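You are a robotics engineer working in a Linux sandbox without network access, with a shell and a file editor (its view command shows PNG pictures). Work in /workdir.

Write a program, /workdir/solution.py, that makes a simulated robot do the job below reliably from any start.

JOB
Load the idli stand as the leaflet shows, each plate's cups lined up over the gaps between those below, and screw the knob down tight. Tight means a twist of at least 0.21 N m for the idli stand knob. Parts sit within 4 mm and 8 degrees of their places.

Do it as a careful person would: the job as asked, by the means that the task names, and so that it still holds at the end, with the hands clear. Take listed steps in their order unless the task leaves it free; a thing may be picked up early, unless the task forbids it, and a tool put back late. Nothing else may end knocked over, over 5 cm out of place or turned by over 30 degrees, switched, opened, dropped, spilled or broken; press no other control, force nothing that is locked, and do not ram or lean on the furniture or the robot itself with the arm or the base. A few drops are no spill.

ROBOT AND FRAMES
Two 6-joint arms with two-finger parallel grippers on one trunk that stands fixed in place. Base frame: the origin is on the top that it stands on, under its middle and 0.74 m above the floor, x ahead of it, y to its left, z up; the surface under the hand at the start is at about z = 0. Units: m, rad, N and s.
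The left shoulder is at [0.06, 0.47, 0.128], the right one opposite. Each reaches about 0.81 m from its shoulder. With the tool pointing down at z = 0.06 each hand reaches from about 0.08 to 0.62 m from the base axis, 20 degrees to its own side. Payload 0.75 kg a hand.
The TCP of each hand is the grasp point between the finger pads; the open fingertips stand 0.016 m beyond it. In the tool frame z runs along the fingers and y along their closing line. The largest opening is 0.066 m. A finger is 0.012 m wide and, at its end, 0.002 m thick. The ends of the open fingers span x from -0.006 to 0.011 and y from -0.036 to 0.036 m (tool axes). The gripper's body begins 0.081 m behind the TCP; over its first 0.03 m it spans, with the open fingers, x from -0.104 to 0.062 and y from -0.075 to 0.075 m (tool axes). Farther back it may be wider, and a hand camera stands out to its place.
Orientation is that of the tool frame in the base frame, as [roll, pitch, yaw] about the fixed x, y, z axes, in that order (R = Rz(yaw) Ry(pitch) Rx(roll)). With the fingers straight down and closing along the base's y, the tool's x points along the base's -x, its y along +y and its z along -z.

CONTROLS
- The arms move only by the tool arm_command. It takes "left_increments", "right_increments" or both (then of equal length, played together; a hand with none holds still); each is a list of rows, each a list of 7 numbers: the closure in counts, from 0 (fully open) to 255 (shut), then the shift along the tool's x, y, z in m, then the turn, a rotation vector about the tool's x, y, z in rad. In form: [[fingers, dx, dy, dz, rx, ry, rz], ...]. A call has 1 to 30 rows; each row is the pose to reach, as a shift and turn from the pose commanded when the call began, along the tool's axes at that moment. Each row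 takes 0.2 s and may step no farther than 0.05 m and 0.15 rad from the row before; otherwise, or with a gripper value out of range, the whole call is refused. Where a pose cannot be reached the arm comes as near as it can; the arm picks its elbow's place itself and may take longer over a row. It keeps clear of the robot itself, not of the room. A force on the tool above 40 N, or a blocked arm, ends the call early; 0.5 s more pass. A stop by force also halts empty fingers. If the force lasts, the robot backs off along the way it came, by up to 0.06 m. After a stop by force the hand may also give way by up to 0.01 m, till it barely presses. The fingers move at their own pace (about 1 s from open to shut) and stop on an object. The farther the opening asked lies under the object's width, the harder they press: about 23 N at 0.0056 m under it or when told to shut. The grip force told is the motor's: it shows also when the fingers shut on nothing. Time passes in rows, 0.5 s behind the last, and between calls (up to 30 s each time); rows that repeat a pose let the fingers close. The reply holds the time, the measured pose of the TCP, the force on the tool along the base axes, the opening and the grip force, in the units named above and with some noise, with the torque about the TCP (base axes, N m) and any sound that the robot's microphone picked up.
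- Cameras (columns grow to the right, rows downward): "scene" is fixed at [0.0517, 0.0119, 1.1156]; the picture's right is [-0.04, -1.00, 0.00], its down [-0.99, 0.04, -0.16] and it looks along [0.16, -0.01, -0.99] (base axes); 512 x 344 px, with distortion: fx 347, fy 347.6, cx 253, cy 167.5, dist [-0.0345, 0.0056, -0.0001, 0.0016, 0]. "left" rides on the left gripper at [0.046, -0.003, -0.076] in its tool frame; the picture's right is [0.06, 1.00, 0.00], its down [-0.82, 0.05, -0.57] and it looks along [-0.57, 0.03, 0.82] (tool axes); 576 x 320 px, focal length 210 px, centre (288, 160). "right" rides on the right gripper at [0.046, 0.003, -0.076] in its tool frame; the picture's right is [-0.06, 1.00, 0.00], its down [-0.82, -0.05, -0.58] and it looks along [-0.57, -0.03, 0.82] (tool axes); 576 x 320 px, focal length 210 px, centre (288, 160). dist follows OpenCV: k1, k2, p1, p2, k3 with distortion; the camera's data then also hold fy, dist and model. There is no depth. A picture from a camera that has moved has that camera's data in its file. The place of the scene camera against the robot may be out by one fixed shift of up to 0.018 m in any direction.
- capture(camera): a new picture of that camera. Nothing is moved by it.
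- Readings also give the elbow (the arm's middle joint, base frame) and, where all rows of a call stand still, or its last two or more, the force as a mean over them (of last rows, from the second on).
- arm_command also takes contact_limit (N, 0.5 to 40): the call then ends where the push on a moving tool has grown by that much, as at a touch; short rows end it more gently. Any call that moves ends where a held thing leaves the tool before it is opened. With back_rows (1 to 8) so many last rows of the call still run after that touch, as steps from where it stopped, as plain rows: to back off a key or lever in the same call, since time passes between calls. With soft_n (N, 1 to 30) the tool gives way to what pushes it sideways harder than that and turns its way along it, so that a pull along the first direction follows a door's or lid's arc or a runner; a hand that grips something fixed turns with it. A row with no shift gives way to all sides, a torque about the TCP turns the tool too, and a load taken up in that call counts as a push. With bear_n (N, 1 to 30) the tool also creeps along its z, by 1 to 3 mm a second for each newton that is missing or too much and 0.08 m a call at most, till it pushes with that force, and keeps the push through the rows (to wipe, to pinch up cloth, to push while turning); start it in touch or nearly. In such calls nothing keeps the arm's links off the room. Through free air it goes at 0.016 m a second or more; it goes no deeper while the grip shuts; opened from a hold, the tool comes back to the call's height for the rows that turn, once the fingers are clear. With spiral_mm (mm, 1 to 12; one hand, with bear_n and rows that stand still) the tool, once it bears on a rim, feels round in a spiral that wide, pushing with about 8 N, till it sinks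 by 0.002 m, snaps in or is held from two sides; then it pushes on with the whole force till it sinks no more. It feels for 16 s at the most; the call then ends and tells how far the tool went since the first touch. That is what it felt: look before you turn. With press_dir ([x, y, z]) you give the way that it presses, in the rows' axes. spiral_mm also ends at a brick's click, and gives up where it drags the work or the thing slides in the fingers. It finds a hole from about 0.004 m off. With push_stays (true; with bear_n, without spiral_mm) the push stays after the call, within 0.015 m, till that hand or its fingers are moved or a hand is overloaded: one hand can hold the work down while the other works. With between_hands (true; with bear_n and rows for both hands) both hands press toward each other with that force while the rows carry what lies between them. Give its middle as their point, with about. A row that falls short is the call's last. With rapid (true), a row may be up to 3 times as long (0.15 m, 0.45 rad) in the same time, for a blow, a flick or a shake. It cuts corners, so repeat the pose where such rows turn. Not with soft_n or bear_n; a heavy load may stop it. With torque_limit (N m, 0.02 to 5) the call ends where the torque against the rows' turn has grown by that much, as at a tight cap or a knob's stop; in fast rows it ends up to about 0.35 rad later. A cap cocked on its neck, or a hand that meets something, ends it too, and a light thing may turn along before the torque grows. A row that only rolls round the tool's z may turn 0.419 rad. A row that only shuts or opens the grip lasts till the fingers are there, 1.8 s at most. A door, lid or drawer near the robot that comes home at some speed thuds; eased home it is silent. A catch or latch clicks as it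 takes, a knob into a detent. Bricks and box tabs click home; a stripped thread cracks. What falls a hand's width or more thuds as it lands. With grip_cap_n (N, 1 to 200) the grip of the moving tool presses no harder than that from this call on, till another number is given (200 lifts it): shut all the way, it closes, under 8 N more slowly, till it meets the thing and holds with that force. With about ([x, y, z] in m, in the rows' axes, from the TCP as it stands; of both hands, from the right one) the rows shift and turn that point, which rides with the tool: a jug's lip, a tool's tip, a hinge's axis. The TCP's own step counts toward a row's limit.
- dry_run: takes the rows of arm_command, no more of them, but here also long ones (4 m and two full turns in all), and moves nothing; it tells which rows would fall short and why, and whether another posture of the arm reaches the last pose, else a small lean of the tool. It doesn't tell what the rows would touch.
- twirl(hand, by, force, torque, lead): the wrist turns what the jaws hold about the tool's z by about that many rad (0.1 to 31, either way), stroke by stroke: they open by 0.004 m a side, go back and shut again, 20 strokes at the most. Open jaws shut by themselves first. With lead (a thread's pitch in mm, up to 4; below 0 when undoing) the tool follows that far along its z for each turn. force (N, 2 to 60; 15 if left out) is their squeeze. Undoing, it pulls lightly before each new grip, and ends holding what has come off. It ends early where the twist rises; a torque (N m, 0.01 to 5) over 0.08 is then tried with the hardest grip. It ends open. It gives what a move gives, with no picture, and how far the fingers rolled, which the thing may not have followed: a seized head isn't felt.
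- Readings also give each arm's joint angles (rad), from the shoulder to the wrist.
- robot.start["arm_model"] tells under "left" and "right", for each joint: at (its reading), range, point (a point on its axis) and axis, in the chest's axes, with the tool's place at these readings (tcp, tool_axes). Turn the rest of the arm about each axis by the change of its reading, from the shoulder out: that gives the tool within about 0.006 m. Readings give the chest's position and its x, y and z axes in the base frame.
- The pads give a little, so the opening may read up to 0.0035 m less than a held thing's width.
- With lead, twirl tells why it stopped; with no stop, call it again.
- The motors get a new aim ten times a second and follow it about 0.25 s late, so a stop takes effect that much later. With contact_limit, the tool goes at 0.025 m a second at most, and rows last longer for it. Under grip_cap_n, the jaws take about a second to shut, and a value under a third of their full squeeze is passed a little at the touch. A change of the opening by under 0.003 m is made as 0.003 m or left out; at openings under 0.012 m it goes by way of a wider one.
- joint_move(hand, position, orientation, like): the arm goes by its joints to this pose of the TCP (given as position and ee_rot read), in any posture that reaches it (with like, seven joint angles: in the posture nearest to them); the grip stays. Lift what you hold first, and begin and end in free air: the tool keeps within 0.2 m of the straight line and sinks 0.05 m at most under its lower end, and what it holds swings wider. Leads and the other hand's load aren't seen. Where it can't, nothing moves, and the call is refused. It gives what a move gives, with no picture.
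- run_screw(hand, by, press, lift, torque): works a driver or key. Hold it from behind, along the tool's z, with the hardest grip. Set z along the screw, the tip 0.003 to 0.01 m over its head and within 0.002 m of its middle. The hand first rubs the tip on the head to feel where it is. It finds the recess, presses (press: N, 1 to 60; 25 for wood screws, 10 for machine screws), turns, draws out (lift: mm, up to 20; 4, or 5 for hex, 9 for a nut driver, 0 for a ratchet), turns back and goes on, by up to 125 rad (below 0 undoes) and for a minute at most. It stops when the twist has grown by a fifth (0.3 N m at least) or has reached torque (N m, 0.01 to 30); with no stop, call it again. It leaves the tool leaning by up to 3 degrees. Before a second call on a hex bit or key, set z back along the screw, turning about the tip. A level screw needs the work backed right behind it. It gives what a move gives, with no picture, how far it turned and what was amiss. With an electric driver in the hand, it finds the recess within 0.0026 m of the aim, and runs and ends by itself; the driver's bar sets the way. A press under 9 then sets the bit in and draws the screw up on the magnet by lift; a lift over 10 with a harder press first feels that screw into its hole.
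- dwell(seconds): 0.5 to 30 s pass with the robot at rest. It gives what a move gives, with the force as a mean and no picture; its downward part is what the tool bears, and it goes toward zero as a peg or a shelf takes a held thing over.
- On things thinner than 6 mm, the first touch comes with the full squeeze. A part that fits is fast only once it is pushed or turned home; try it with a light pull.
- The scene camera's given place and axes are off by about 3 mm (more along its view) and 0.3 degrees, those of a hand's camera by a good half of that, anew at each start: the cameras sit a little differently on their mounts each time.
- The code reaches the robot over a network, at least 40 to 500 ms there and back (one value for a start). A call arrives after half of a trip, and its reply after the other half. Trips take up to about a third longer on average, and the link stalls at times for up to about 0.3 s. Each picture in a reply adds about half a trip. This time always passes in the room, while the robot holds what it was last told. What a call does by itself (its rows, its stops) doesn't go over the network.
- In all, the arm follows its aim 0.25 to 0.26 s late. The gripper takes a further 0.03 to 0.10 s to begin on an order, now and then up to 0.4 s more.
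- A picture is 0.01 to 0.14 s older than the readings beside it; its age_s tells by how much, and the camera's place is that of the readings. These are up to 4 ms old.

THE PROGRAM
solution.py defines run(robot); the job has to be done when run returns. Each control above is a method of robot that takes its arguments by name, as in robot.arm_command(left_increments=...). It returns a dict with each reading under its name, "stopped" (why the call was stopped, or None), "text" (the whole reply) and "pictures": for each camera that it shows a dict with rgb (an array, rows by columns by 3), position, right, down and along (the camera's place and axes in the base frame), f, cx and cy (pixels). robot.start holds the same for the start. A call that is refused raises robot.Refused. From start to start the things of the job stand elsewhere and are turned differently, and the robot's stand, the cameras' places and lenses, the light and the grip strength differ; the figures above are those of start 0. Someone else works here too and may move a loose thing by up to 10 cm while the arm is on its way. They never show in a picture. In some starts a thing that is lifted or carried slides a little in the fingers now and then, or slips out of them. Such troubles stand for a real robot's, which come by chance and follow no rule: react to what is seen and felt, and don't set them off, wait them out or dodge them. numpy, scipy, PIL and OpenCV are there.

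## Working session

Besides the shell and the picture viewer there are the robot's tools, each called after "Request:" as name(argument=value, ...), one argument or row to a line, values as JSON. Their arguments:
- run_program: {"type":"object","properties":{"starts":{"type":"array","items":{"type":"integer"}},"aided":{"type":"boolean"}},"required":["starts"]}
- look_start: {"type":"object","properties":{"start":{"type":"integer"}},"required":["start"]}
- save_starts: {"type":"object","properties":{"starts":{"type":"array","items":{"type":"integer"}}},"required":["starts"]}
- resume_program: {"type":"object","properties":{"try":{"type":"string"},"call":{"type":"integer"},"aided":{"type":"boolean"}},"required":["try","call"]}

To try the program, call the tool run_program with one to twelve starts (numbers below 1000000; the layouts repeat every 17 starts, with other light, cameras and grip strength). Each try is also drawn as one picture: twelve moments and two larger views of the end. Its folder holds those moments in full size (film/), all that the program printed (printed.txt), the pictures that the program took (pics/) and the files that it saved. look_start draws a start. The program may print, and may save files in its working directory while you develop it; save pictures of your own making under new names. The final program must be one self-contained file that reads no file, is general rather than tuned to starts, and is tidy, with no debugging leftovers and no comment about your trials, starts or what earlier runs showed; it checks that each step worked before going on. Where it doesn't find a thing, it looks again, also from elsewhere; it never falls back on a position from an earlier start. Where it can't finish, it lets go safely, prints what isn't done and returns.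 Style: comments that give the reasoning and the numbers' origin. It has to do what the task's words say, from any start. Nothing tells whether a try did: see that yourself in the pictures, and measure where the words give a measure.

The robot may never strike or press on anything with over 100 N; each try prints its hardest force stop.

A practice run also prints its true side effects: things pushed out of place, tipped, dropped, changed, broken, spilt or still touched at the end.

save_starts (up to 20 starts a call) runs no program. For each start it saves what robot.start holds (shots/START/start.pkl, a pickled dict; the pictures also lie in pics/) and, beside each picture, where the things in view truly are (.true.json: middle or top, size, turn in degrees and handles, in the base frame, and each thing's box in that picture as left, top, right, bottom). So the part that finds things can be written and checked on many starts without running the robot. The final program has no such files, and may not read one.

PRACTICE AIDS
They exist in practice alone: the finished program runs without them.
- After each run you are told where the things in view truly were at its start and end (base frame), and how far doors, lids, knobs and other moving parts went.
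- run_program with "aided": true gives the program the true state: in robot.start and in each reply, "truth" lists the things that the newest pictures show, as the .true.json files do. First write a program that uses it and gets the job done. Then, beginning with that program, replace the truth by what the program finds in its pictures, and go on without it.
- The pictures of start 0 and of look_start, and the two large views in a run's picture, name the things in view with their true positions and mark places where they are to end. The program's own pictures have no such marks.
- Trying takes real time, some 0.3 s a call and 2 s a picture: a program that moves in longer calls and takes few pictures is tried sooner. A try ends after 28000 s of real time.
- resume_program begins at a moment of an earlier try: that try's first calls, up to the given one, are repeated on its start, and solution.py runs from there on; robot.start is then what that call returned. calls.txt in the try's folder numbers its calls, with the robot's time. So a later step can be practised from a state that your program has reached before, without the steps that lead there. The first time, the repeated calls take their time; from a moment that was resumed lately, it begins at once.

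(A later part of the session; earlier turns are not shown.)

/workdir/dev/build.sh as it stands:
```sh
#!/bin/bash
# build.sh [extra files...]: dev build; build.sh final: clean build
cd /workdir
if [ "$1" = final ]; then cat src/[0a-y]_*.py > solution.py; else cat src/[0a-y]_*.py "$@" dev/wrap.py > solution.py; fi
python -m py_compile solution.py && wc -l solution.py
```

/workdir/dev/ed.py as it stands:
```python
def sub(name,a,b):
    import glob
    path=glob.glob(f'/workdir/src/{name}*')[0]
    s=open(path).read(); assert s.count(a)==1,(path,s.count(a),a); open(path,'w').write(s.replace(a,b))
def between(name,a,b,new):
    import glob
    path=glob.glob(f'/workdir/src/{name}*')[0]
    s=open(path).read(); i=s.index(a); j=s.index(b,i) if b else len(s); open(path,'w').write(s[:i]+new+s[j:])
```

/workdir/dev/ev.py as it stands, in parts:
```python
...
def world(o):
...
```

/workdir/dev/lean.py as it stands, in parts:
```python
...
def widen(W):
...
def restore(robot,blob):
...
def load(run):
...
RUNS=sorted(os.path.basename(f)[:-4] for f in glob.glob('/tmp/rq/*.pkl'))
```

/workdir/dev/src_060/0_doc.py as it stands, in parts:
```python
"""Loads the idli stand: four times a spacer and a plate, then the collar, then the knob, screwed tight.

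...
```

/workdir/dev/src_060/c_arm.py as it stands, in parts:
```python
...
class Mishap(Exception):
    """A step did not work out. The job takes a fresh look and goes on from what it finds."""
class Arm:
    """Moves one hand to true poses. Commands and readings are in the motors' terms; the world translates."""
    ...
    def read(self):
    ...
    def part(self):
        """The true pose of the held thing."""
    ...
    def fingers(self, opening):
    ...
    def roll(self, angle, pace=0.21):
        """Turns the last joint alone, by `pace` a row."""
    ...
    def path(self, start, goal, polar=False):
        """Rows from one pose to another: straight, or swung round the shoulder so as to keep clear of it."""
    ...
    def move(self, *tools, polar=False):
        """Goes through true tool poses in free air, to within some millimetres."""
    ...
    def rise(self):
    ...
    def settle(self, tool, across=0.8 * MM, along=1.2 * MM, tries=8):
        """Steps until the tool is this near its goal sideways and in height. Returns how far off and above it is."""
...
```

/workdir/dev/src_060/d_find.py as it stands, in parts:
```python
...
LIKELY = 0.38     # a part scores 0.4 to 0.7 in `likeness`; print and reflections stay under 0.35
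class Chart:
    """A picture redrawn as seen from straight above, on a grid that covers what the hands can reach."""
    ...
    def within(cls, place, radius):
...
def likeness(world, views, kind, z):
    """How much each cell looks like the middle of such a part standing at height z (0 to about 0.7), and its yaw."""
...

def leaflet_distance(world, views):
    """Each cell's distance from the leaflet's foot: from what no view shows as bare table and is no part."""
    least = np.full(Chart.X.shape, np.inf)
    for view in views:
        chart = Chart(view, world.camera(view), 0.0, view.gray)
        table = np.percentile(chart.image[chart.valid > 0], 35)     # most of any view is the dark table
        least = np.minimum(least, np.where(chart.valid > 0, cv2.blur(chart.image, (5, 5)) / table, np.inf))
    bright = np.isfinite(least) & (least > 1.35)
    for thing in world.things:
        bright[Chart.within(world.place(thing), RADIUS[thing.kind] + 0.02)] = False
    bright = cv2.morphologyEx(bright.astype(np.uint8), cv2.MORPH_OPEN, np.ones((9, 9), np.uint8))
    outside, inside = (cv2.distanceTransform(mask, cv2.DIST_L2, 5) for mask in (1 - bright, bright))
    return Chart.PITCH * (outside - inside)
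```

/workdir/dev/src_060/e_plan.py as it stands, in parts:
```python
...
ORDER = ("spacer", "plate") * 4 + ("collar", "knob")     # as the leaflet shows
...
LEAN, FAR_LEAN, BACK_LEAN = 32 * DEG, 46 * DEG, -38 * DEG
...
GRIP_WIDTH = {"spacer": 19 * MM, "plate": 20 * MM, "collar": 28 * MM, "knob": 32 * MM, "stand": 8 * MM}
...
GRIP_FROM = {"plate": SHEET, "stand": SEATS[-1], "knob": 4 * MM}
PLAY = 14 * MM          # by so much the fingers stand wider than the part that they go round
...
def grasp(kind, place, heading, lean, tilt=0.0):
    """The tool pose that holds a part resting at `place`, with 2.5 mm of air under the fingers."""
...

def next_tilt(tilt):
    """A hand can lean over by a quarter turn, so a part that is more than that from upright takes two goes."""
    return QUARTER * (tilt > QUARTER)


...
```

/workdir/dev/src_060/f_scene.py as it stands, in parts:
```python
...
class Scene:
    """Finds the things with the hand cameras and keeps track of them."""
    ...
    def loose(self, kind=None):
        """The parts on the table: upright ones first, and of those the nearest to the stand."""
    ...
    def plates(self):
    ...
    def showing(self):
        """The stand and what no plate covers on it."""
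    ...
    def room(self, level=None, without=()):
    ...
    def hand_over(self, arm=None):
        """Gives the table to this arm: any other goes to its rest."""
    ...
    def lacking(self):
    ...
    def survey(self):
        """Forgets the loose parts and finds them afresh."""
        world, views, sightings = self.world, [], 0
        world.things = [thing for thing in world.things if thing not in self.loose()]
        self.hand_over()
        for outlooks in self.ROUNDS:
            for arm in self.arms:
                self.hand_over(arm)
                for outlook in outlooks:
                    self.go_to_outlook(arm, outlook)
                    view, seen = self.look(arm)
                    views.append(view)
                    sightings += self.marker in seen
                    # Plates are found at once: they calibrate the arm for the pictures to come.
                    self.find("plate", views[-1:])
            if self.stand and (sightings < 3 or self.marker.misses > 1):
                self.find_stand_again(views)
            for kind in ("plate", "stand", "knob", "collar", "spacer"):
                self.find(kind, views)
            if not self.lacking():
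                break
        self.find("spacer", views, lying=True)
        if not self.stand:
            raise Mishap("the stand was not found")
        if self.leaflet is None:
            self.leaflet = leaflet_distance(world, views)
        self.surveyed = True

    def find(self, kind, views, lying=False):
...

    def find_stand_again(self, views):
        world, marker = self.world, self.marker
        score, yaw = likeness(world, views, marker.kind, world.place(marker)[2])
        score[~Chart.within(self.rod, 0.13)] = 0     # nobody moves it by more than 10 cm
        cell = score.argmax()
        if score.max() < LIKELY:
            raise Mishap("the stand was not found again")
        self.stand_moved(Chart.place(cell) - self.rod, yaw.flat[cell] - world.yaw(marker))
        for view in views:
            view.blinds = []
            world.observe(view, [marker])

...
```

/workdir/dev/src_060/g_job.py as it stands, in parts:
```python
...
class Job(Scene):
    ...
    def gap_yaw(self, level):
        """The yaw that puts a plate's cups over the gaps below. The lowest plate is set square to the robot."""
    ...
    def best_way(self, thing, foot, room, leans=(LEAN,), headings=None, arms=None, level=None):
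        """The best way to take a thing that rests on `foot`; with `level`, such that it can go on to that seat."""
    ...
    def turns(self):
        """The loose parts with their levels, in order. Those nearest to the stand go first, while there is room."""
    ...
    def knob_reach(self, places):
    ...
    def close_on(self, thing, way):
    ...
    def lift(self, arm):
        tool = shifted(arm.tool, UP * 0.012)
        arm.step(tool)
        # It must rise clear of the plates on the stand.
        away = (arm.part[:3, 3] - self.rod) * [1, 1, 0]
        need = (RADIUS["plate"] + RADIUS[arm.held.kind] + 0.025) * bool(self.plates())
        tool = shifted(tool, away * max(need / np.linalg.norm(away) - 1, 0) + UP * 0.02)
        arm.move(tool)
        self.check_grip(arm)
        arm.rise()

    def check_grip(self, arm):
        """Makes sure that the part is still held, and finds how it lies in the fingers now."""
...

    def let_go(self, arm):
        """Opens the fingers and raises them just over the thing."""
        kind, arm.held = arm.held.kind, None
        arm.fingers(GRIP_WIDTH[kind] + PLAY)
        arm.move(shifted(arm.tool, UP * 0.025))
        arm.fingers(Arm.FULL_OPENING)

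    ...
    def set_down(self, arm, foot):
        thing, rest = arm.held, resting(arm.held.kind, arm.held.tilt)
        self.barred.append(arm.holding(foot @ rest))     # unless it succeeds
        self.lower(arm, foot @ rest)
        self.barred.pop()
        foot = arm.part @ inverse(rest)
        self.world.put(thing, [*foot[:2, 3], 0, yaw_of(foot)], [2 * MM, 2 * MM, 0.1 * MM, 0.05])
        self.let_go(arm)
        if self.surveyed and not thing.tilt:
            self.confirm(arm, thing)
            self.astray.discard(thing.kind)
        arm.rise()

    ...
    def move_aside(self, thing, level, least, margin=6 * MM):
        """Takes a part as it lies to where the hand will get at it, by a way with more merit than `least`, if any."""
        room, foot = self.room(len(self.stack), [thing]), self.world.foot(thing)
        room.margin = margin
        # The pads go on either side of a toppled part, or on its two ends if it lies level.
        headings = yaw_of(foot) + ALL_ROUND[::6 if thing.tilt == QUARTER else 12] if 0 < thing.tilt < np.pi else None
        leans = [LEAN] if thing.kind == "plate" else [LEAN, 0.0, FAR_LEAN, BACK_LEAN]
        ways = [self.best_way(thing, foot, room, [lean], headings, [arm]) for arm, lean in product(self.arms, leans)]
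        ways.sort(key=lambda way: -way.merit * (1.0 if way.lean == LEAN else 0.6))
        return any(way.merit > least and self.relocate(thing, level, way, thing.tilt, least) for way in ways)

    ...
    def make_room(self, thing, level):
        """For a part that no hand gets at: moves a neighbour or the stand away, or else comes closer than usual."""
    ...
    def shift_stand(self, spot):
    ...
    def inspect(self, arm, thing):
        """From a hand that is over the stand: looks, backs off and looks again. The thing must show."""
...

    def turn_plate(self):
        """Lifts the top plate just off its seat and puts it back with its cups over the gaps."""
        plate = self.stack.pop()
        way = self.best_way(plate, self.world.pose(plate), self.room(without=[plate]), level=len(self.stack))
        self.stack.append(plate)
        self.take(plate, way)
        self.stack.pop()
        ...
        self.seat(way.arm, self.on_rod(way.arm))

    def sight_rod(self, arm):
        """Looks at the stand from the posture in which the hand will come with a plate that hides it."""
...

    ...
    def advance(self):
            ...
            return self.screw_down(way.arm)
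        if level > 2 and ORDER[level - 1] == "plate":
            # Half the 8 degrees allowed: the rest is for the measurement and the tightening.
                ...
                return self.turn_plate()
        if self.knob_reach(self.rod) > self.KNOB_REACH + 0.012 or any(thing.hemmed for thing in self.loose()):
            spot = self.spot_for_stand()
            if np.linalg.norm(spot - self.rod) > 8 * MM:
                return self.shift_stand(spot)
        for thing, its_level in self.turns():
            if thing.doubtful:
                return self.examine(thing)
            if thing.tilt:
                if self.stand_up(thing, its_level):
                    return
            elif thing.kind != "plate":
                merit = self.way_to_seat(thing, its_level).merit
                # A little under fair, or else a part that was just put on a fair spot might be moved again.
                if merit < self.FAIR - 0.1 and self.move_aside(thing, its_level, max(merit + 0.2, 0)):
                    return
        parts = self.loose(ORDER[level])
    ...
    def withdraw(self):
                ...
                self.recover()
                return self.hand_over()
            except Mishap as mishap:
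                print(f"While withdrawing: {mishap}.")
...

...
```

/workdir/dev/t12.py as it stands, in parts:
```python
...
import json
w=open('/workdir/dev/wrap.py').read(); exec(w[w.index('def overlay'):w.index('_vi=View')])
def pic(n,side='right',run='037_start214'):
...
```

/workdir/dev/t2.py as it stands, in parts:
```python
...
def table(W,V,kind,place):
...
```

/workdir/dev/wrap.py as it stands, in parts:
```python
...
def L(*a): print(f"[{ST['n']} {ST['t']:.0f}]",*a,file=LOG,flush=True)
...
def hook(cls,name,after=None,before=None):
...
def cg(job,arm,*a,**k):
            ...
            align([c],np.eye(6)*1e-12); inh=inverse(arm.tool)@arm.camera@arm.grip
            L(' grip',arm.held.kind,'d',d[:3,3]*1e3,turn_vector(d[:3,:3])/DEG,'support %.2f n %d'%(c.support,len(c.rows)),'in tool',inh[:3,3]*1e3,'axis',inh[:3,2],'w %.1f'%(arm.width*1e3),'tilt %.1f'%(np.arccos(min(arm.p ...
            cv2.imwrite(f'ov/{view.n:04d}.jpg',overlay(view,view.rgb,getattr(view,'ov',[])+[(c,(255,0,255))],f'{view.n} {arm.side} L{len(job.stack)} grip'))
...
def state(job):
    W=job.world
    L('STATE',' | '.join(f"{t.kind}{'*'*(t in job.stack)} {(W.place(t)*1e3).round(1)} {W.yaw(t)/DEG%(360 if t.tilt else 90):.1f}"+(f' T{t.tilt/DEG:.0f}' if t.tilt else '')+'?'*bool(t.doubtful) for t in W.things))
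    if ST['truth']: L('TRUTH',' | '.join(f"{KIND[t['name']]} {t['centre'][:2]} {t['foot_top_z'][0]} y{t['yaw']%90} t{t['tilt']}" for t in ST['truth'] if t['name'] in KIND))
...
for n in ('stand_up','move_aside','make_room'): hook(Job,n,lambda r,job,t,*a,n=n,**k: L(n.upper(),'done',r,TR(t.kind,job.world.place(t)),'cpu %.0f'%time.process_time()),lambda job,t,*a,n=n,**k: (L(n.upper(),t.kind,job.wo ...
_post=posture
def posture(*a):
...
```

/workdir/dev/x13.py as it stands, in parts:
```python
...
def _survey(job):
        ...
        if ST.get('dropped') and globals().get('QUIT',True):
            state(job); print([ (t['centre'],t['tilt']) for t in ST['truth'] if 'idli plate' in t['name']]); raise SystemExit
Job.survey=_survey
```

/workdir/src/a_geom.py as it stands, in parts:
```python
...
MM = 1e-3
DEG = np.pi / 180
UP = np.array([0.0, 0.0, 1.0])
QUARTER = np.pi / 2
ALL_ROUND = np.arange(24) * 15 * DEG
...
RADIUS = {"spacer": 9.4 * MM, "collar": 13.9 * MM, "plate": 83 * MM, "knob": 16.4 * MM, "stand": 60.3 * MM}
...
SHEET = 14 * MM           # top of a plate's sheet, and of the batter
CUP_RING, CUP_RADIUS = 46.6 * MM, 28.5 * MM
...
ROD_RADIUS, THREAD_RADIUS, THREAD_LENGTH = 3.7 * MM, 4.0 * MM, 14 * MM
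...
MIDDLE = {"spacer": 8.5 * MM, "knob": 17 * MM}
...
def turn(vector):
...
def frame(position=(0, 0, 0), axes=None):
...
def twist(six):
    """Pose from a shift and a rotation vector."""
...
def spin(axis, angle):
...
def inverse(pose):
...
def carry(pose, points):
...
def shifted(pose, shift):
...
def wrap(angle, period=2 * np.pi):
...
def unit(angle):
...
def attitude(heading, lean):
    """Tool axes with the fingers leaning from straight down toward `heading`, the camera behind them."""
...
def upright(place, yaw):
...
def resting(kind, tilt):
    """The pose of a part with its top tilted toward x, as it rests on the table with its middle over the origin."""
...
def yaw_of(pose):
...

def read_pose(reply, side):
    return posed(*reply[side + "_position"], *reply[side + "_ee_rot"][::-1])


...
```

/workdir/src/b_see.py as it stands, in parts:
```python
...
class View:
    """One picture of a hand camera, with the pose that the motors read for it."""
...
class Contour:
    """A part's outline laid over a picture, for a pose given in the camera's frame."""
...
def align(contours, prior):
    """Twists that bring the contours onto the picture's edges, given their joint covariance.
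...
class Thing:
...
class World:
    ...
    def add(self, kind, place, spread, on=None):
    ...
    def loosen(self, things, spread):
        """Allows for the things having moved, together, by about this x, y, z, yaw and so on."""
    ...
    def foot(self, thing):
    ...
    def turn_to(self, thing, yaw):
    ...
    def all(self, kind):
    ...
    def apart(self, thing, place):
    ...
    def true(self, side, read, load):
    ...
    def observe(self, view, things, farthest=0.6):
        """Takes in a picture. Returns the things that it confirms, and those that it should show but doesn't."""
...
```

```bash
cd /workdir; cat > /tmp/l3.py <<'EOF'
exec(open('/workdir/dev/lean.py').read())
import sys
def leaning(world, view, place, yaw):
    """Score and pose of the leaning plate that fits best where this view shows one."""
    camera, trial, options = world.camera(view), Thing("plate", None), []
    for lean, way in [(0.0, 0.0), *product(np.array([10, 20, 30]) * DEG, ALL_ROUND[::3])]:
        height = max(RADIUS["plate"] * np.sin(lean), CUP_RING * np.sin(lean) + SHEET * np.cos(lean))
        ray = place - camera[:3, 3]
        middle = camera[:3, 3] + ray * (height - camera[2, 3]) / ray[2]
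        pose = frame(middle, turn(lean * unit(way))) @ spin(2, yaw) @ frame(-UP * SHEET)
        for spread in (1.0, 0.5):
            contour = Contour(view, trial, inverse(camera) @ pose)
            if len(contour.rows) < 8: break
            pose = pose @ twist(align([contour], np.diag(spread * np.repeat([3 * MM, 0.07], 3)) ** 2)[0])
        options.append((contour.support, pose, len(contour.rows)))
    return max(options, key=lambda option: option[0])
def angles(pose):
    return [*pose[:3,3], yaw_of(pose), -np.arcsin(pose[2,0]), np.arctan2(pose[2,1],pose[2,2])]
for run in RUNS[int(sys.argv[1])::2]:
    job,views,T=load(run); W=job.world; views=views[:12]
    P=[t for t in T if 'idli plate' in t['name']]; st=[t for t in T if t['name']=='idli stand'][0]
    t=min([p for p in P if np.hypot(*(np.array(p['centre'])-st['centre'])[:2])>.03],key=lambda p:np.hypot(*(np.array(p['centre'])-st['centre'])[:2]))
    c=np.array(t['centre'])-np.array(st['centre'])*[1,1,0]+job.rod
    print(run,'level',len(job.stack),'tilt',t['tilt'],'c',c*1e3,'yaw',t['yaw']%90,'apart %.0f'%(np.hypot(*(c-job.rod)[:2])*1e3))
    W.loosen(job.plates()[-1:],[0,0,MM,.1,.07,.07]); n=0; t0=time.process_time()
    for v in views:
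        seen,missed=W.observe(v,job.loose()+job.showing()); n+=job.marker in seen
        job.find('plate',[v])
    m=job.marker; print('  marker seen',n,'yaw %.1f tilt %.1f'%(W.yaw(m)/DEG%90,np.arccos(W.foot(m)[2,2])/DEG),'lacking','plate' in job.lacking(),'cpu %.1f'%(time.process_time()-t0))
    if 'plate' not in job.lacking(): continue
    opts=[]; z=0.015
    for v in views:
        s,y=likeness(W,[v],'plate',z); eye=W.camera(v)[:3,3]
        for p in W.all('plate'):
            ray=W.place(p)+UP*SHEET-eye; s[Chart.within(eye+ray*(z+SHEET-eye[2])/ray[2],.075)]=0
        k=s.argmax(); opts.append((s.max(),v,Chart.place(k)+UP*(z+SHEET),y.flat[k]))
    opts.sort(key=lambda o:-o[0])
    for s,v,place,yaw in opts[:4]:
        t0=time.process_time(); sup,pose,n=leaning(W,v,place,yaw)
        tr=copy.deepcopy(W); th=tr.add('plate',angles(pose),[3*MM]*3+[.05]*3); k=sum(len(tr.observe(u,[th])[0]) for u in [v]+[u for u in views if u is not v]); f=tr.foot(th)
        print('  peak %.2f support %.2f n %d'%(s,sup,n),'err',(carry(pose,UP*SHEET)-c)*1e3,'tilt %.1f'%(np.arccos(pose[2,2])/DEG),'| views',k,'err',(carry(f,UP*SHEET)-c)*1e3,'tilt %.1f yaw %.0f'%(np.arccos(f[2,2])/DEG,yaw_of(f)/DEG%90),'cpu %.1f'%(time.process_time()-t0))
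EOF
(OMP_NUM_THREADS=1 python /tmp/l3.py 0 > /tmp/o0 2>&1 & OMP_NUM_THREADS=1 python /tmp/l3.py 1 > /tmp/o1 2>&1; wait); cat /tmp/o0 /tmp/o1
```

```text
060_start282 level 1 tilt 9 c [257.7 -57.4  21. ] yaw 4.0 apart 85
  marker seen 6 yaw 90.0 tilt 0.0 lacking True cpu 2.7
  peak 0.56 support 0.88 n 104 err [1.2 0.8 0.3] tilt 8.9 | views 8 err [ 1.5  0.9 -0.2] tilt 9.3 yaw 4 cpu 0.5
  peak 0.52 support 0.76 n 132 err [ 0.3 -0.   2.5] tilt 8.0 | views 8 err [ 1.4  0.8 -0.1] tilt 9.3 yaw 4 cpu 0.5
  peak 0.52 support 0.95 n 83 err [ 2.   0.3 -0.6] tilt 8.9 | views 8 err [ 1.6  0.9 -0.2] tilt 9.3 yaw 4 cpu 0.4
  peak 0.51 support 0.79 n 109 err [ 0.8  0.9 -0. ] tilt 9.7 | views 8 err [ 1.4  0.9 -0.2] tilt 9.3 yaw 4 cpu 0.6
061_start293 level 7 tilt 22 c [287.6 -93.3  33. ] yaw 45.0 apart 153
  marker seen 5 yaw 89.7 tilt 3.0 lacking False cpu 1.7
061_start295 level 7 tilt 0 c [180.1  90.5  14. ] yaw 57.0 apart 162
  marker seen 3 yaw 77.4 tilt 0.4 lacking False cpu 0.3
061_start297 level 1 tilt 9 c [287.3  25.3  20. ] yaw 18.0 apart 88
  marker seen 8 yaw 0.0 tilt 0.0 lacking True cpu 2.5
  peak 0.64 support 0.88 n 124 err [-0.3  0.9  2.8] tilt 9.4 | views 8 err [0.3 0.4 1.4] tilt 9.3 yaw 18 cpu 0.5
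  peak 0.60 support 0.85 n 92 err [ 2.  -2.4 -3. ] tilt 10.4 | views 8 err [ 0.6 -0.1  1.2] tilt 9.3 yaw 18 cpu 0.4
  peak 0.57 support 0.94 n 96 err [ 2.7  4.1 -4.3] tilt 8.6 | views 8 err [0.6 0.7 1.2] tilt 9.3 yaw 18 cpu 0.6
  peak 0.55 support 0.95 n 111 err [ 0.1 -0.2  2. ] tilt 8.9 | views 8 err [0.4 0.2 1.3] tilt 9.3 yaw 18 cpu 0.5
061_start299 level 7 tilt 35 c [296.3  91.7  48. ] yaw 56.0 apart 136
  marker seen 5 yaw 0.6 tilt 7.6 lacking True cpu 2.5
  peak 0.46 support 0.91 n 128 err [ 1.1  0.2 -0.6] tilt 34.9 | views 6 err [0.8 0.1 1. ] tilt 34.7 yaw 46 cpu 0.6
  peak 0.36 support 0.80 n 151 err [ 0.5 -1.   0.2] tilt 35.6 | views 6 err [ 0.7 -0.1  1. ] tilt 34.7 yaw 45 cpu 0.7
  peak 0.35 support 0.95 n 156 err [ 1.1 -0.3 -0.5] tilt 35.0 | views 6 err [0.8 0.  0.9] tilt 34.7 yaw 45 cpu 0.6
  peak 0.31 support 0.49 n 110 err [ 34.8  -2.5 -26. ] tilt 13.0 | views 0 err [ 34.8  -2.5 -26. ] tilt 13.0 yaw 72 cpu 0.5
061_start301 level 1 tilt 2 c [ 222.4 -101.2   16. ] yaw 75.0 apart 113
  marker seen 8 yaw 90.0 tilt 0.0 lacking False cpu 2.1
061_start303 level 3 tilt 6 c [209.9  86.3  18. ] yaw 30.0 apart 138
  marker seen 7 yaw 9.8 tilt 7.1 lacking False cpu 1.9
061_start292 level 5 tilt 22 c [181.   42.3  32. ] yaw 84.0 apart 141
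  marker seen 7 yaw 52.4 tilt 6.7 lacking True cpu 2.5
  peak 0.32 support 0.92 n 130 err [ 0.4  2.  -1. ] tilt 21.7 | views 8 err [-0.   0.6  0.1] tilt 21.9 yaw 79 cpu 0.6
  peak 0.32 support 0.95 n 93 err [ 0.6 -2.1 -4.9] tilt 19.5 | views 8 err [ 0.   0.1 -0.4] tilt 21.7 yaw 79 cpu 0.5
  peak 0.29 support 0.96 n 105 err [0.4 0.1 1.1] tilt 21.5 | views 8 err [-0.   0.4  0.1] tilt 21.9 yaw 79 cpu 0.8
  peak 0.29 support 0.40 n 89 err [ 37.2 -28.7 -13.9] tilt 10.4 | views 0 err [ 37.2 -28.7 -13.9] tilt 10.4 yaw 89 cpu 0.7
061_start294 level 3 tilt 16 c [132.9  67.9  25. ] yaw 34.0 apart 117
  marker seen 6 yaw 9.9 tilt 5.0 lacking True cpu 2.3
  peak 0.53 support 0.97 n 150 err [-0.1 -1.8  0.6] tilt 16.7 | views 8 err [-0.1 -0.9  1.6] tilt 16.9 yaw 35 cpu 0.6
  peak 0.51 support 0.99 n 112 err [ 0.4 -0.4  3.3] tilt 17.7 | views 8 err [-0.1 -0.8  1.8] tilt 16.9 yaw 35 cpu 0.6
  peak 0.38 support 0.88 n 92 err [-1.6 -4.4 -2.5] tilt 16.6 | views 8 err [-0.3 -1.2  1.5] tilt 16.9 yaw 35 cpu 0.7
  peak 0.34 support 0.97 n 87 err [-0.2 -1.9  0.5] tilt 17.0 | views 8 err [-0.2 -0.9  1.6] tilt 16.9 yaw 35 cpu 0.6
061_start296 level 5 tilt 35 c [ 272.5 -129.6   48. ] yaw 81.0 apart 103
  marker seen 6 yaw 45.1 tilt 7.6 lacking True cpu 2.6
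  peak 0.45 support 0.99 n 156 err [-1.4 -0.2 -1.8] tilt 34.2 | views 7 err [-0.7 -0.5  0.4] tilt 34.7 yaw 80 cpu 0.8
  peak 0.39 support 0.94 n 158 err [ 0.2  0.4 -2.2] tilt 34.0 | views 7 err [-0.6 -0.5  0.4] tilt 34.7 yaw 80 cpu 0.7
  peak 0.35 support 0.95 n 166 err [-0.5  0.6 -0.9] tilt 35.4 | views 7 err [-0.6 -0.4  0.4] tilt 34.8 yaw 80 cpu 0.9
  peak 0.30 support 0.84 n 96 err [-0.6  1.3 -1.7] tilt 34.6 | views 7 err [-0.7 -0.4  0.4] tilt 34.7 yaw 80 cpu 1.0
061_start298 level 5 tilt 21 c [220.  111.9  31. ] yaw 89.0 apart 147
  marker seen 6 yaw 44.9 tilt 7.0 lacking True cpu 2.9
  peak 0.45 support 0.87 n 139 err [-0.8  1.1  4.3] tilt 21.2 | views 8 err [-0.6 -0.1  1. ] tilt 21.2 yaw 87 cpu 1.1
  peak 0.34 support 0.79 n 57 err [-1.7 -3.1 -0.5] tilt 20.7 | views 8 err [-0.7 -0.8  0.5] tilt 21.2 yaw 86 cpu 0.8
  peak 0.34 support 0.92 n 120 err [-0.1  2.2 -0.6] tilt 20.3 | views 8 err [-0.5 -0.1  0.7] tilt 21.0 yaw 90 cpu 0.6
  peak 0.32 support 0.45 n 91 err [ 70.7 -10.5  21.5] tilt 29.2 | views 0 err [ 70.7 -10.5  21.5] tilt 29.2 yaw 22 cpu 0.5
061_start300 level 3 tilt 20 c [292.6  18.   29. ] yaw 54.0 apart 89
  marker seen 4 yaw 84.4 tilt 7.6 lacking True cpu 2.5
  peak 0.45 support 0.88 n 138 err [-0.2  0.7  1.3] tilt 18.6 | views 7 err [0.2 1.1 1.1] tilt 19.9 yaw 51 cpu 0.6
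  peak 0.39 support 0.87 n 103 err [ 2.8  6.8 -6.8] tilt 18.6 | views 7 err [0.3 1.5 0.9] tilt 19.8 yaw 51 cpu 0.5
  peak 0.37 support 0.86 n 110 err [  4.4  10.2 -11.1] tilt 17.7 | views 6 err [0.4 1.7 0.8] tilt 19.8 yaw 51 cpu 0.5
  peak 0.36 support 0.88 n 78 err [0.1 2.1 2.2] tilt 19.6 | views 7 err [0.1 1.2 1.3] tilt 19.9 yaw 51 cpu 0.5
061_start302 level 1 tilt 6 c [201.6 -73.1  20. ] yaw 87.0 apart 112
  marker seen 8 yaw 89.9 tilt 0.0 lacking False cpu 2.2
```

```bash
cd /workdir; grep -n "grasp(" src/*.py; cat > /tmp/md.py <<'EOF'
import glob,json,numpy as np
out=[]
for d in sorted(glob.glob('/workdir/shots/*')):
    fs=glob.glob(d+'/**/*scene*.true.json',recursive=True)
    if not fs: continue
    T=json.load(open(fs[0])); T=T if isinstance(T,list) else T.get('things',T)
    st=[t for t in T if t['name']=='idli stand']
    if st: out.append(round(min(np.hypot(*(np.array(t['centre'])-st[0]['centre'])[:2]) for t in T if 'idli plate' in t['name']),3))
print(sorted(out))
EOF
python /tmp/md.py; ls runs | sed 's/_start.*//' | uniq -c | tail -8
```

```text
src/e_plan.py:23:def grasp(kind, place, heading, lean, tilt=0.0):
src/g_job.py:46:                tool = grasp(thing.kind, foot[:3, 3], heading, lean, thing.tilt)
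src/g_job.py:129:        tool = grasp(thing.kind, self.world.place(thing) + UP * self.HOVER, way.heading, way.lean, thing.tilt)
src/g_job.py:140:            return grasp(kind, world.place(thing) + UP * rise, way.heading, way.lean, thing.tilt)
src/g_job.py:240:        tool = grasp(thing.kind, self.world.place(thing), way.heading, way.lean, thing.tilt)
src/g_job.py:430:        arm.move(drawn_back(aloft(grasp("spacer", self.rod, heading, LEAN)), 0.08), polar=True)
src/g_job.py:488:            tool = grasp("knob", spot + UP * world.place(knob)[2], heading_of(arm.tool), 0.0)
[np.float64(0.173), np.float64(0.176), np.float64(0.184), np.float64(0.186), np.float64(0.188), np.float64(0.191), np.float64(0.195), np.float64(0.195), np.float64(0.195), np.float64(0.197), np.float64(0.202), np.float64(0.202), np.float64(0.203), np.float64(0.207), np.float64(0.208), np.float64(0.209), np.float64(0.214)]
      1 054
      1 055
     12 056
     12 057
      5 058
     12 059
     12 060
     12 061
```

```bash
cd /workdir; cat > /tmp/e1.py <<'EOF'
import sys; sys.path.insert(0,'/workdir/dev')
from ed import sub, between
# grasp follows the foot
between('e_plan','def grasp(','def next_tilt','''def grasp(kind, foot, heading, lean, tilt=0.0):
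    """The tool pose that holds a part resting on `foot`, with 2.5 mm of air under the fingers."""
    axes = attitude(heading - yaw_of(foot), lean)
    if tilt:
        # The pads take a toppled part by its middle, so as to clear the table however it is turned.
        middle = carry(resting(kind, tilt), UP * MIDDLE[kind])
        return foot @ frame(UP * max(middle[2], 9.5 * MM) - axes @ [1.5 * MM, 0, 12 * MM], axes)
    # The fingertip's lowest corner goes on the part's axis; an upright hand's own axis does, so as to turn it.
    tip = np.array([7.5 if lean > 0 else -4.5 if lean < 0 else 0, 0, 16]) * MM
    return foot @ frame(UP * (GRIP_FROM.get(kind, 0) + 2.5 * MM) - axes @ tip, axes)


''')
sub('g_job','grasp(thing.kind, foot[:3, 3], heading','grasp(thing.kind, foot, heading')
sub('g_job','grasp(thing.kind, self.world.place(thing) + UP * self.HOVER, way.heading','grasp(thing.kind, self.world.foot(thing) @ frame(UP * self.HOVER), way.heading')
sub('g_job','grasp(kind, world.place(thing) + UP * rise, way.heading','grasp(kind, world.foot(thing) @ frame(UP * rise), way.heading')
sub('g_job','grasp(thing.kind, self.world.place(thing), way.heading','grasp(thing.kind, self.world.foot(thing), way.heading')
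sub('g_job','grasp("spacer", self.rod, heading','grasp("spacer", frame(self.rod), heading')
sub('g_job','grasp("knob", spot + UP * world.place(knob)[2], heading_of','grasp("knob", frame(spot + UP * world.place(knob)[2]), heading_of')
# finder
sub('a_geom','''def read_pose(reply, side):''','''def angles_of(pose):
    """Yaw, pitch and roll."""
    return yaw_of(pose), -np.arcsin(pose[2, 0]), np.arctan2(pose[2, 1], pose[2, 2])


def read_pose(reply, side):''')
sub('d_find','''def leaflet_distance(''','''def slant(world, view, spot, yaw):
    """The pose that best fits a plate whose middle this view shows at `spot`, and whose lowest point is on the table."""
    camera, trial, options = world.camera(view), Thing("plate", None), []
    ray = spot - camera[:3, 3]
    for lean, about in [(0.0, 0.0), *product(np.array([10, 20, 30]) * DEG, ALL_ROUND[::3])]:
        height = max(RADIUS["plate"] * np.sin(lean), CUP_RING * np.sin(lean) + SHEET * np.cos(lean))     # rim or cup
        pose = frame(spot + ray * (height - spot[2]) / ray[2], turn(lean * unit(about))) @ upright(-UP * SHEET, yaw)
        for spread in (1.0, 0.5):
            contour = Contour(view, trial, inverse(camera) @ pose)
            if len(contour.rows) >= 0.3 * contour.total:
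                pose = pose @ twist(align([contour], np.diag(spread * np.repeat([3 * MM, 0.07], 3)) ** 2)[0])
        options.append((contour.support, pose))
    return max(options, key=lambda option: option[0])[1]


def leaflet_distance(''')
sub('f_scene','''        self.hand_over()
        for outlooks in self.ROUNDS:''','''        # What falls on the top plate can turn it on the rod, and what leans on it tips it by up to 8 degrees.
        world.loosen(self.plates()[-1:], [0, 0, MM, 0.1, 0.07, 0.07])
        self.hand_over()
        for outlooks in self.ROUNDS:''')
sub('f_scene','''                    # Plates are found at once: they calibrate the arm for the pictures to come.
                    self.find("plate", views[-1:])
''','''                    if "plate" not in self.astray:
                        self.find("plate", views[-1:])     # at once: they calibrate the arm for the pictures to come
''')
sub('f_scene','''                self.find_stand_again(views)
''','''                self.find_stand_again(views)
            if "plate" in self.astray:
                self.find_fallen_plates(views)
''')
between('f_scene','    def find_stand_again(',None,'''    def find_fallen_plates(self, views):
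        """Finds the plates where one may lean on something. Then no two views show its cups at the same place."""
        world, height, sightings = self.world, 15 * MM, []     # midway between level and leaning on the stand
        for view in views if "plate" in self.lacking() else []:
            score, yaw = likeness(world, [view], "plate", height)
            while score.max() > 0.7 * LIKELY:
                cell = score.argmax()
                sightings.append((score.max(), view, Chart.place(cell) + UP * (height + SHEET), yaw.flat[cell]))
                score[Chart.within(Chart.place(cell), CUP_RING)] = 0
        for _, view, spot, yaw in sorted(sightings, key=lambda sighting: -sighting[0]):
            ray = (spot - world.camera(view)[:3, 3]) / (spot - world.camera(view)[:3, 3])[2]
            middles = [world.place(plate) + UP * SHEET - spot for plate in world.all("plate")]
            if "plate" in self.lacking() and all(np.linalg.norm(to - ray * to[2]) > 0.07 for to in middles):
                pose = slant(world, view, spot, yaw)
                plate = world.add("plate", [*pose[:3, 3], *angles_of(pose)], np.repeat([3 * MM, 0.05], 3))
                if sum(len(world.observe(other, [plate])[0]) for other in sorted(views, key=view.__ne__)) < 2:
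                    world.things.remove(plate)

    def find_stand_again(self, views):
        world, marker = self.world, self.marker
        score, yaw = likeness(world, views, marker.kind, world.place(marker)[2])
        score[~Chart.within(self.rod, 0.13)] = 0     # nobody moves it by more than 10 cm
        cell = score.argmax()
        if score.max() < LIKELY:
            raise Mishap("the stand was not found again")
        shift, turned = Chart.place(cell) - self.rod, yaw.flat[cell] - world.yaw(marker)
        if np.linalg.norm(shift) < 6 * MM:     # the stand has stayed, so the top plate has turned on its own
            world.turn_to(marker, yaw.flat[cell])
            turned = 0.0
        self.stand_moved(shift, turned)
        for view in views:
            view.blinds = []
            world.observe(view, [marker])

    def stand_moved(self, shift, turned=0.0):
        for thing in [self.stand] + self.stack:
            self.world.mean[thing.index:thing.index + 4] += [*shift[:2], 0, turned]
        self.world.loosen([self.stand] + self.stack, [3 * MM, 3 * MM, 0, 0.2 if turned else 0.05])
''')
# lift
between('g_job','        # It must rise clear of the plates on the stand.','        self.check_grip(arm)\n        arm.rise()','''        # It must rise clear of the rod and of the plates on it.
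        away = (arm.part[:3, 3] - self.rod) * [1, 1, 0]
        need = (RADIUS["plate"] if self.plates() else ROD_RADIUS) + RADIUS[arm.held.kind] + 0.025
        away *= max(need / np.linalg.norm(away) - 1, 0)
        arm.move(shifted(tool, away + UP * max(0.02, np.linalg.norm(away) / 2)))
''')
sub('g_job','''    def let_go(self, arm):
        """Opens the fingers and raises them just over the thing."""
        kind, arm.held = arm.held.kind, None
        arm.fingers(GRIP_WIDTH[kind] + PLAY)
''','''    def let_go(self, arm, thing):
        """Opens the fingers and raises them just over the thing."""
        arm.held = None
        arm.fingers(GRIP_WIDTH[thing.kind] + PLAY)
''')
sub('g_job','''        self.let_go(arm)
        if self.surveyed''','''        self.let_go(arm, thing)
        if self.surveyed''')
sub('g_job','''        self.let_go(arm)
        self.inspect(arm, self.marker)''','''        self.let_go(arm, self.stand)
        self.inspect(arm, self.marker)''')
sub('g_job','''        self.let_go(arm)
        self.inspect(arm, thing)''','''        self.let_go(arm, thing)
        self.inspect(arm, thing)''')
sub('g_job','leans = [LEAN] if thing.kind == "plate" else [LEAN, 0.0, FAR_LEAN, BACK_LEAN]','leans = [LEAN, 0.0] + [FAR_LEAN, BACK_LEAN] * (thing.kind != "plate")')
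between('g_job','    def turn_plate(','    def sight_rod(','''    def turn_plate(self, angle):
        """Turns the top plate on the rod by its hub."""
        plate, world = self.marker, self.world
        way = self.best_way(plate, world.foot(plate), self.room())
        self.close_on(plate, way)
        way.arm.settle(upright(self.rod, angle) @ frame(-self.rod) @ way.arm.tool, tries=3)
        world.turn_to(plate, world.yaw(plate) + angle)
        world.loosen([self.stand] + self.stack, [1.5 * MM, 1.5 * MM])
        world.loosen([plate], [0, 0, 0, 0.05])
        self.let_go(way.arm, plate)
        self.inspect(way.arm, plate)

''')
between('g_job','        if level > 2 and ORDER[level - 1] == "plate":','        if self.knob_reach(self.rod) >','')
sub('g_job','''                return self.shift_stand(spot)
        for thing, its_level in self.turns():
''','''                return self.shift_stand(spot)
        for thing, its_level in self.turns():
            # A fallen plate may lean on the stand or on parts that it hides, or lie where the next one has to go.
            if thing.kind == "plate" and (world.foot(thing)[2, 2] < np.cos(3 * DEG) or world.apart(thing, self.rod) < 0.15):
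                self.surveyed = not self.move_aside(thing, its_level, 0)
                return self.surveyed and self.make_room(thing, its_level)
        if len(self.plates()) > 1 and "collar" in ORDER[level:]:
            amiss = wrap(self.gap_yaw(self.stack.index(self.marker)) - world.yaw(self.marker), QUARTER)
            if abs(amiss) > 4 * DEG:     # half the 8 degrees allowed: the rest is for the measurement and the tightening
                return self.turn_plate(amiss)
        for thing, its_level in self.turns():
''')
EOF
python /tmp/e1.py && dev/build.sh final
```

```text
1868 solution.py
```

```bash
cd /workdir; cat > /tmp/e2.py <<'EOF'
import sys; sys.path.insert(0,'/workdir/dev')
from ed import sub, between
between('g_job','''            # A fallen plate may lean on the stand or on parts''','''        if len(self.plates()) > 1 and''','''            if self.in_the_way(thing):
                return self.survey() if self.move_aside(thing, its_level, 0) else self.make_room(thing, its_level)
''')
sub('g_job','''    def knob_reach(self, places):''','''    def in_the_way(self, thing):
        """Whether it is a fallen plate that leans on the stand or on other parts, or lies where the next has to go."""
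        leans = self.world.foot(thing)[2, 2] < np.cos(3 * DEG)
        return thing.kind == "plate" and (leans or self.world.apart(thing, self.rod) < 0.15)

    def knob_reach(self, places):''')
between('f_scene','    def find_fallen_plates(','    def find_stand_again(','''    def find_fallen_plates(self, views):
        """Finds the plates, of which one may lean. Its cups then form only a rough square, elsewhere in each view."""
        world, height, sightings = self.world, 15 * MM, []     # between level and leaning on the stand
        for view in views:
            score, yaw = likeness(world, [view], "plate", height)
            while score.max() > 0.7 * LIKELY:
                cell = score.argmax()
                sightings.append((score.max(), view, Chart.place(cell) + UP * (height + SHEET), yaw.flat[cell]))
                score[Chart.within(Chart.place(cell), CUP_RING)] = 0
        for _, view, spot, yaw in sorted(sightings, key=lambda sighting: -sighting[0]):
            # Two cups of a known plate make half a square, up to 66 mm from its middle.
            ray = spot - world.camera(view)[:3, 3]
            known = [world.place(plate) + UP * SHEET - spot for plate in world.all("plate")]
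            if "plate" in self.lacking() and all(np.linalg.norm(way - ray * way[2] / ray[2]) > 0.075 for way in known):
                pose = slant(world, view, spot, yaw)
                plate = world.add("plate", [*pose[:3, 3], *angles_of(pose)], np.repeat([3 * MM, 0.05], 3))
                others = [other for other in views if other is not view]
                if sum(len(world.observe(each, [plate])[0]) for each in [view] + others) < 2:
                    world.things.remove(plate)

''')
sub('f_scene','''            if "plate" in self.astray:
                self.find_fallen_plates''','''            if "plate" in self.astray and "plate" in self.lacking():
                self.find_fallen_plates''')
EOF
python /tmp/e2.py && dev/build.sh final; awk 'length>120{print FILENAME": "FNR}' src/*.py
cat > dev/rp3.py <<'EOF'
# rp3.py: dumps every survey that follows a recover, from the given runs
import sys,pickle,os,glob,re
os.makedirs('/tmp/rs',exist_ok=True)
for d in sorted(sum([glob.glob(f'/workdir/runs/{r}_start*') for r in sys.argv[1:]],[])):
    fs=sorted(glob.glob(d+'/state_*_advance.pkl')); tr=open(d+'/trace.txt').read(); R=None
    for n in [int(m) for m in re.findall(r'\[(\d+) \d+\] SURVEY',tr)]:
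        f=f'{d}/state_{n:04d}_advance.pkl'
        if n and os.path.exists(f):
            R=R or pickle.load(open(d+'/rec.pkl','rb'))
            pickle.dump((open(f,'rb').read(),R[0],R[n+1:n+62],n),open(f'/tmp/rs/{os.path.basename(d)}_{n}.pkl','wb')); print(os.path.basename(d),n,end='; ')
EOF
python dev/rp3.py 058 059 060
```

```text
1873 solution.py
src/d_find.py: 93
src/g_job.py: 531
058_start250 168; 058_start266 347; 058_start269 49; 059_start250 431; 059_start267 514; 059_start272 151; 059_start272 196; 059_start274 395; 059_start275 34; 059_start275 65; 059_start275 152; 059_start275 460; 059_start277 131; 059_start277 318; 059_start278 211; 059_start278 325; 059_start278 624; 059_start279 93; 059_start280 121; 059_start280 169; 059_start284 216; 060_start281 404; 060_start282 157; 060_start282 274; 060_start282 302; 060_start282 330; 060_start282 358; 060_start282 386; 060_start282 414; 060_start282 442; 060_start282 470; 060_start282 498; 060_start282 526; 060_start282 554; 060_start282 582; 060_start282 610; 060_start282 638; 060_start282 666; 060_start282 694; 060_start282 722; 060_start282 750; 060_start282 778; 060_start282 806; 060_start282 834; 060_start287 89; 060_start287 449; 060_start288 147; 060_start290 33; 
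```

```bash
cd /workdir; cat > dev/rs.py <<'EOF'
# rs.py K [glob]: runs the present survey on recorded pictures
exec(open('/workdir/dev/lean.py').read())
KIND={'idli stand':'stand','plate spacer':'spacer','filled idli plate':'plate','locking collar':'collar','idli stand knob':'knob'}
def load2(f):
    blob,start,calls,n=pickle.load(open(f,'rb'))
    job=restore(None,blob)
    if '062' > os.path.basename(f): widen(job.world)
    views=[]; T={}
    for a in job.arms: a.held=None
    for k,(name,kw,o) in enumerate(calls):
        if isinstance(o,str): continue
        if name=='capture':
            s=kw['camera']; arm=job.arms[s=='right']; p=o['pictures'][s]; p={**p,'rgb':cv2.imdecode(p['rgb'],1)}
            v=View(p,arm); views.append(v)
        else:
            for a in job.arms: a.reply=o
        if o.get('truth') and len(views)<=12: T=o['truth']
    return job,views,T
files=[f for f in sorted(glob.glob(sys.argv[2] if len(sys.argv)>2 else '/tmp/r[qs]/*.pkl')) if '/rs/060_start282' not in f]
for f in files[int(sys.argv[1])::2]:
    job,views,T=load2(f); W=job.world; q=list(views)
    Job.go_to_outlook=lambda *a:None; Job.hand_over=lambda *a:None; Arm.look=lambda a:q.pop(0)
    Job.ROUNDS=Scene.ROUNDS[:1]; t0=time.process_time()
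    try: job.survey(); msg=''
    except Mishap as m: msg=str(m)
    out=[]
    for p in job.loose('plate')+job.plates()[-1:]:
        F=W.foot(p); c=carry(F,UP*SHEET); t=min([t for t in T if 'idli plate' in t['name']],key=lambda t:np.linalg.norm(np.array(t['centre'])-c))
        out.append('%s e%.0f z%+.1f t%.1f/%d'%('*'*p.mounted,np.hypot(*(c-t['centre'])[:2])*1e3,(c-t['centre'])[2]*1e3,np.arccos(F[2,2])/DEG,t['tilt'])+(' y%+.0f'%(wrap(yaw_of(F)-t['yaw']*DEG,QUARTER)/DEG) if p.mounted else ''))
    print(os.path.basename(f)[:-4],'L',len(job.stack),'A' if 'plate' in job.astray else '-',msg,'lack',job.lacking(),'|'.join(out),'cpu %.0f'%(time.process_time()-t0),flush=True)
EOF
(OMP_NUM_THREADS=1 python dev/rs.py 0 > /tmp/o0 2>&1 & OMP_NUM_THREADS=1 python dev/rs.py 1 > /tmp/o1 2>&1; wait); sort /tmp/o0 /tmp/o1
```

```text
058_start250_168 L 2 A  lack []  e5 z+0.9 t0.1/0| e8 z-0.0 t0.4/0| e5 z-0.5 t0.3/0|* e7 z-0.1 t0.6/0 y+0 cpu 9
058_start266_347 L 4 A  lack []  e4 z-0.0 t0.4/0| e0 z+0.6 t0.7/0|* e2 z+0.0 t0.6/0 y-0 cpu 9
058_start269_49 L 0 -  lack []  e4 z-0.0 t0.0/0| e5 z-0.1 t0.0/0| e5 z+0.0 t0.0/0| e4 z+0.0 t0.0/0 cpu 6
059_start250_431 L 7 A  lack []  e7 z+0.2 t0.7/0|* e8 z-0.2 t0.6/0 y-0 cpu 8
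059_start267_514 L 9 A  lack [] * e9 z+1.1 t0.5/0 y-0 cpu 2
059_start272_151 L 2 A  lack []  e3 z-0.4 t0.6/0| e2 z-0.2 t0.3/0| e4 z-1.1 t0.3/0|* e2 z+0.7 t0.2/0 y+0 cpu 9
059_start272_196 L 2 A  lack []  e2 z-0.3 t0.5/0| e2 z+0.0 t0.3/0| e3 z-0.6 t0.5/0|* e2 z+0.8 t0.5/0 y+0 cpu 10
059_start274_395 L 6 A  lack []  e3 z+0.1 t0.3/0|* e1 z+0.7 t0.5/0 y-1 cpu 9
059_start275_152 L 1 -  lack []  e7 z-0.0 t0.0/0| e6 z-0.0 t0.0/0| e7 z-0.0 t0.0/0| e5 z-0.0 t0.0/0 cpu 6
059_start275_34 L 0 -  lack []  e7 z-0.0 t0.0/0| e6 z-0.0 t0.0/0| e7 z+0.0 t0.0/0| e5 z+0.0 t0.0/0 cpu 6
059_start275_460 L 6 A  lack []  e6 z-0.1 t0.3/0|* e5 z+0.1 t0.3/0 y-0 cpu 9
059_start275_65 L 0 -  lack []  e7 z-0.0 t0.0/0| e6 z-0.0 t0.0/0| e7 z+0.0 t0.0/0| e5 z+0.0 t0.0/0 cpu 6
059_start277_131 L 1 A  lack []  e6 z-0.7 t0.5/0| e7 z-0.5 t0.4/0| e7 z+0.8 t0.5/0| e3 z+0.5 t0.1/0 cpu 8
059_start277_318 L 3 A  lack []  e6 z-0.3 t0.6/0| e6 z+0.6 t0.6/0| e2 z+0.9 t0.3/0|* e4 z+0.1 t0.4/0 y+1 cpu 9
059_start278_211 L 2 A  lack []  e3 z-0.1 t0.3/0| e2 z-0.2 t0.2/0| e5 z-0.4 t1.0/0|* e1 z+0.5 t0.6/0 y-0 cpu 9
059_start278_325 L 3 A  lack []  e5 z+1.5 t0.7/0| e2 z+0.0 t0.3/0| e5 z-0.7 t1.1/0|* e2 z+0.5 t0.8/0 y+0 cpu 9
059_start278_624 L 8 A  lack [] * e2 z+1.7 t0.4/0 y-0 cpu 4
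059_start279_93 L 0 -  lack []  e3 z-0.0 t0.0/0| e5 z-0.0 t0.0/0| e1 z+0.0 t0.0/0| e6 z-0.0 t0.0/0 cpu 6
059_start280_121 L 1 -  lack []  e1 z-0.0 t0.0/0| e1 z-0.0 t0.0/0| e2 z+0.0 t0.0/0| e1 z+0.0 t0.0/0 cpu 6
059_start280_169 L 1 A  lack []  e1 z-0.8 t0.9/0| e1 z-0.0 t0.1/0| e2 z-0.1 t0.3/0| e1 z-0.3 t0.4/0 cpu 9
059_start284_216 L 3 A  lack []  e6 z+0.8 t0.4/0| e8 z-0.1 t0.8/0| e5 z-0.4 t0.6/0|* e8 z-0.0 t0.6/0 y+0 cpu 9
060_start281_404 L 7 A  lack []  e3 z+0.3 t0.2/0|* e3 z+0.6 t0.2/0 y+1 cpu 7
060_start282 L 1 A  lack []  e2 z-0.2 t9.3/9| e3 z+0.2 t0.2/0| e1 z-0.1 t0.4/0| e4 z+0.5 t0.4/0 cpu 9
060_start287_449 L 5 A  lack []  e2 z+0.3 t0.2/0| e8 z+0.0 t0.4/0|* e5 z+0.6 t0.5/0 y+0 cpu 9
060_start287_89 L 0 -  lack []  e4 z-0.0 t0.0/0| e6 z-0.0 t0.0/0| e7 z+0.0 t0.0/0| e2 z+0.0 t0.0/0 cpu 7
060_start288_147 L 1 -  lack []  e3 z-0.0 t0.0/0| e5 z+0.0 t0.0/0| e4 z-0.0 t0.0/0| e1 z+0.0 t0.0/0 cpu 6
060_start290_33 L 0 -  lack []  e2 z-0.0 t0.0/0| e4 z-0.0 t0.0/0| e1 z+0.0 t0.0/0| e5 z+0.0 t0.0/0 cpu 7
061_start292 L 5 A  lack []  e5 z+0.1 t21.9/22| e6 z-0.6 t0.1/0|* e4 z+0.1 t6.7/7 y-1 cpu 9
061_start293 L 7 A  lack []  e8 z+0.4 t21.9/22|* e8 z+1.3 t3.0/4 y-0 cpu 7
061_start294 L 3 A  lack []  e3 z+1.6 t16.9/16| e4 z+0.1 t0.4/0| e1 z+0.2 t0.3/0|* e4 z+1.3 t5.4/7 y-1 cpu 8
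061_start295 L 7 A  lack []  e1 z+0.5 t0.5/0|* e0 z+0.4 t0.4/0 y+0 cpu 7
061_start296 L 5 A  lack []  e4 z+0.3 t34.7/35| e8 z-1.2 t0.2/0|* e3 z+0.8 t7.6/8 y-1 cpu 9
061_start297 L 1 A  lack []  e2 z+1.5 t9.3/9| e3 z+0.7 t0.3/0| e2 z-0.3 t0.7/0| e3 z+0.6 t0.4/0 cpu 10
061_start298 L 5 A  lack ['collar']  e2 z+0.8 t21.2/21| e5 z+0.8 t0.3/0|* e4 z+1.7 t7.1/7 y-0 cpu 9
061_start299 L 7 A  lack []  e4 z+1.0 t34.7/35|* e3 z+1.3 t7.6/8 y-0 cpu 7
061_start300 L 3 A  lack []  e1 z+1.1 t19.9/20| e2 z-0.5 t0.8/0| e3 z-0.4 t0.5/0|* e1 z+0.8 t7.5/8 y-1 cpu 9
061_start301 L 1 A  lack ['spacer']  e8 z+0.1 t2.1/2| e7 z+0.6 t0.0/0| e7 z-0.0 t0.2/0| e7 z+0.0 t0.5/0 cpu 10
061_start302 L 1 A  lack ['collar']  e3 z+0.3 t6.1/6| e3 z+0.1 t0.2/0| e3 z+0.7 t0.2/0| e4 z-0.2 t0.7/0 cpu 9
061_start303 L 3 A  lack []  e4 z+2.1 t6.8/6| e4 z+0.2 t0.3/0| e3 z-0.3 t0.8/0|* e6 z+1.6 t7.3/7 y-1 cpu 9
```

```bash
cd /workdir; cat > /tmp/e3.py <<'EOF'
import sys; sys.path.insert(0,'/workdir/dev')
from ed import sub, between
sub('d_find','''"""The pose that best fits a plate whose middle this view shows at `spot`, and whose lowest point is on the table."""''','''"""The best fitting pose of a plate whose middle this view shows at `spot`, with its low side on the table."""''')
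sub('g_job','''            if abs(amiss) > 4 * DEG:     # half the 8 degrees allowed: the rest is for the measurement and the tightening
''','''            # Half the 8 degrees allowed: the rest is for the measurement and the tightening.
            if abs(amiss) > 4 * DEG:
''')
sub('g_job','''        leans = self.world.foot(thing)[2, 2] < np.cos(3 * DEG)
''','''        # A lean is measured to a degree. A spacer that is hidden under its rim gives a plate little more than two.
        leans = self.world.foot(thing)[2, 2] < np.cos((1.5 if self.lacking() else 3) * DEG)
''')
EOF
python /tmp/e3.py; python - <<'EOF'
p='/workdir/dev/wrap.py'; s=open(p).read()
s=s.replace("""+'?'*bool(t.doubtful) for t in W.things))""","""+'?'*bool(t.doubtful)+(' C%.1f'%(np.arccos(W.foot(t)[2,2])/DEG) if W.foot(t)[2,2]<.9999 else '') for t in W.things))""")
s=s.replace("""_post=posture""","""hook(Job,'turn_plate',lambda r,job,a: state(job),lambda job,a: (L('TURN_PLATE %.1f'%(a/DEG)),print('turn_plate %.1f'%(a/DEG))))
_post=posture""")
open(p,'w').write(s)
EOF
echo "QUIT=False" > dev/x14.py; dev/build.sh dev/x13.py dev/x14.py; awk 'length>120{print FILENAME": "FNR}' src/*.py
```

```text
2029 solution.py
```

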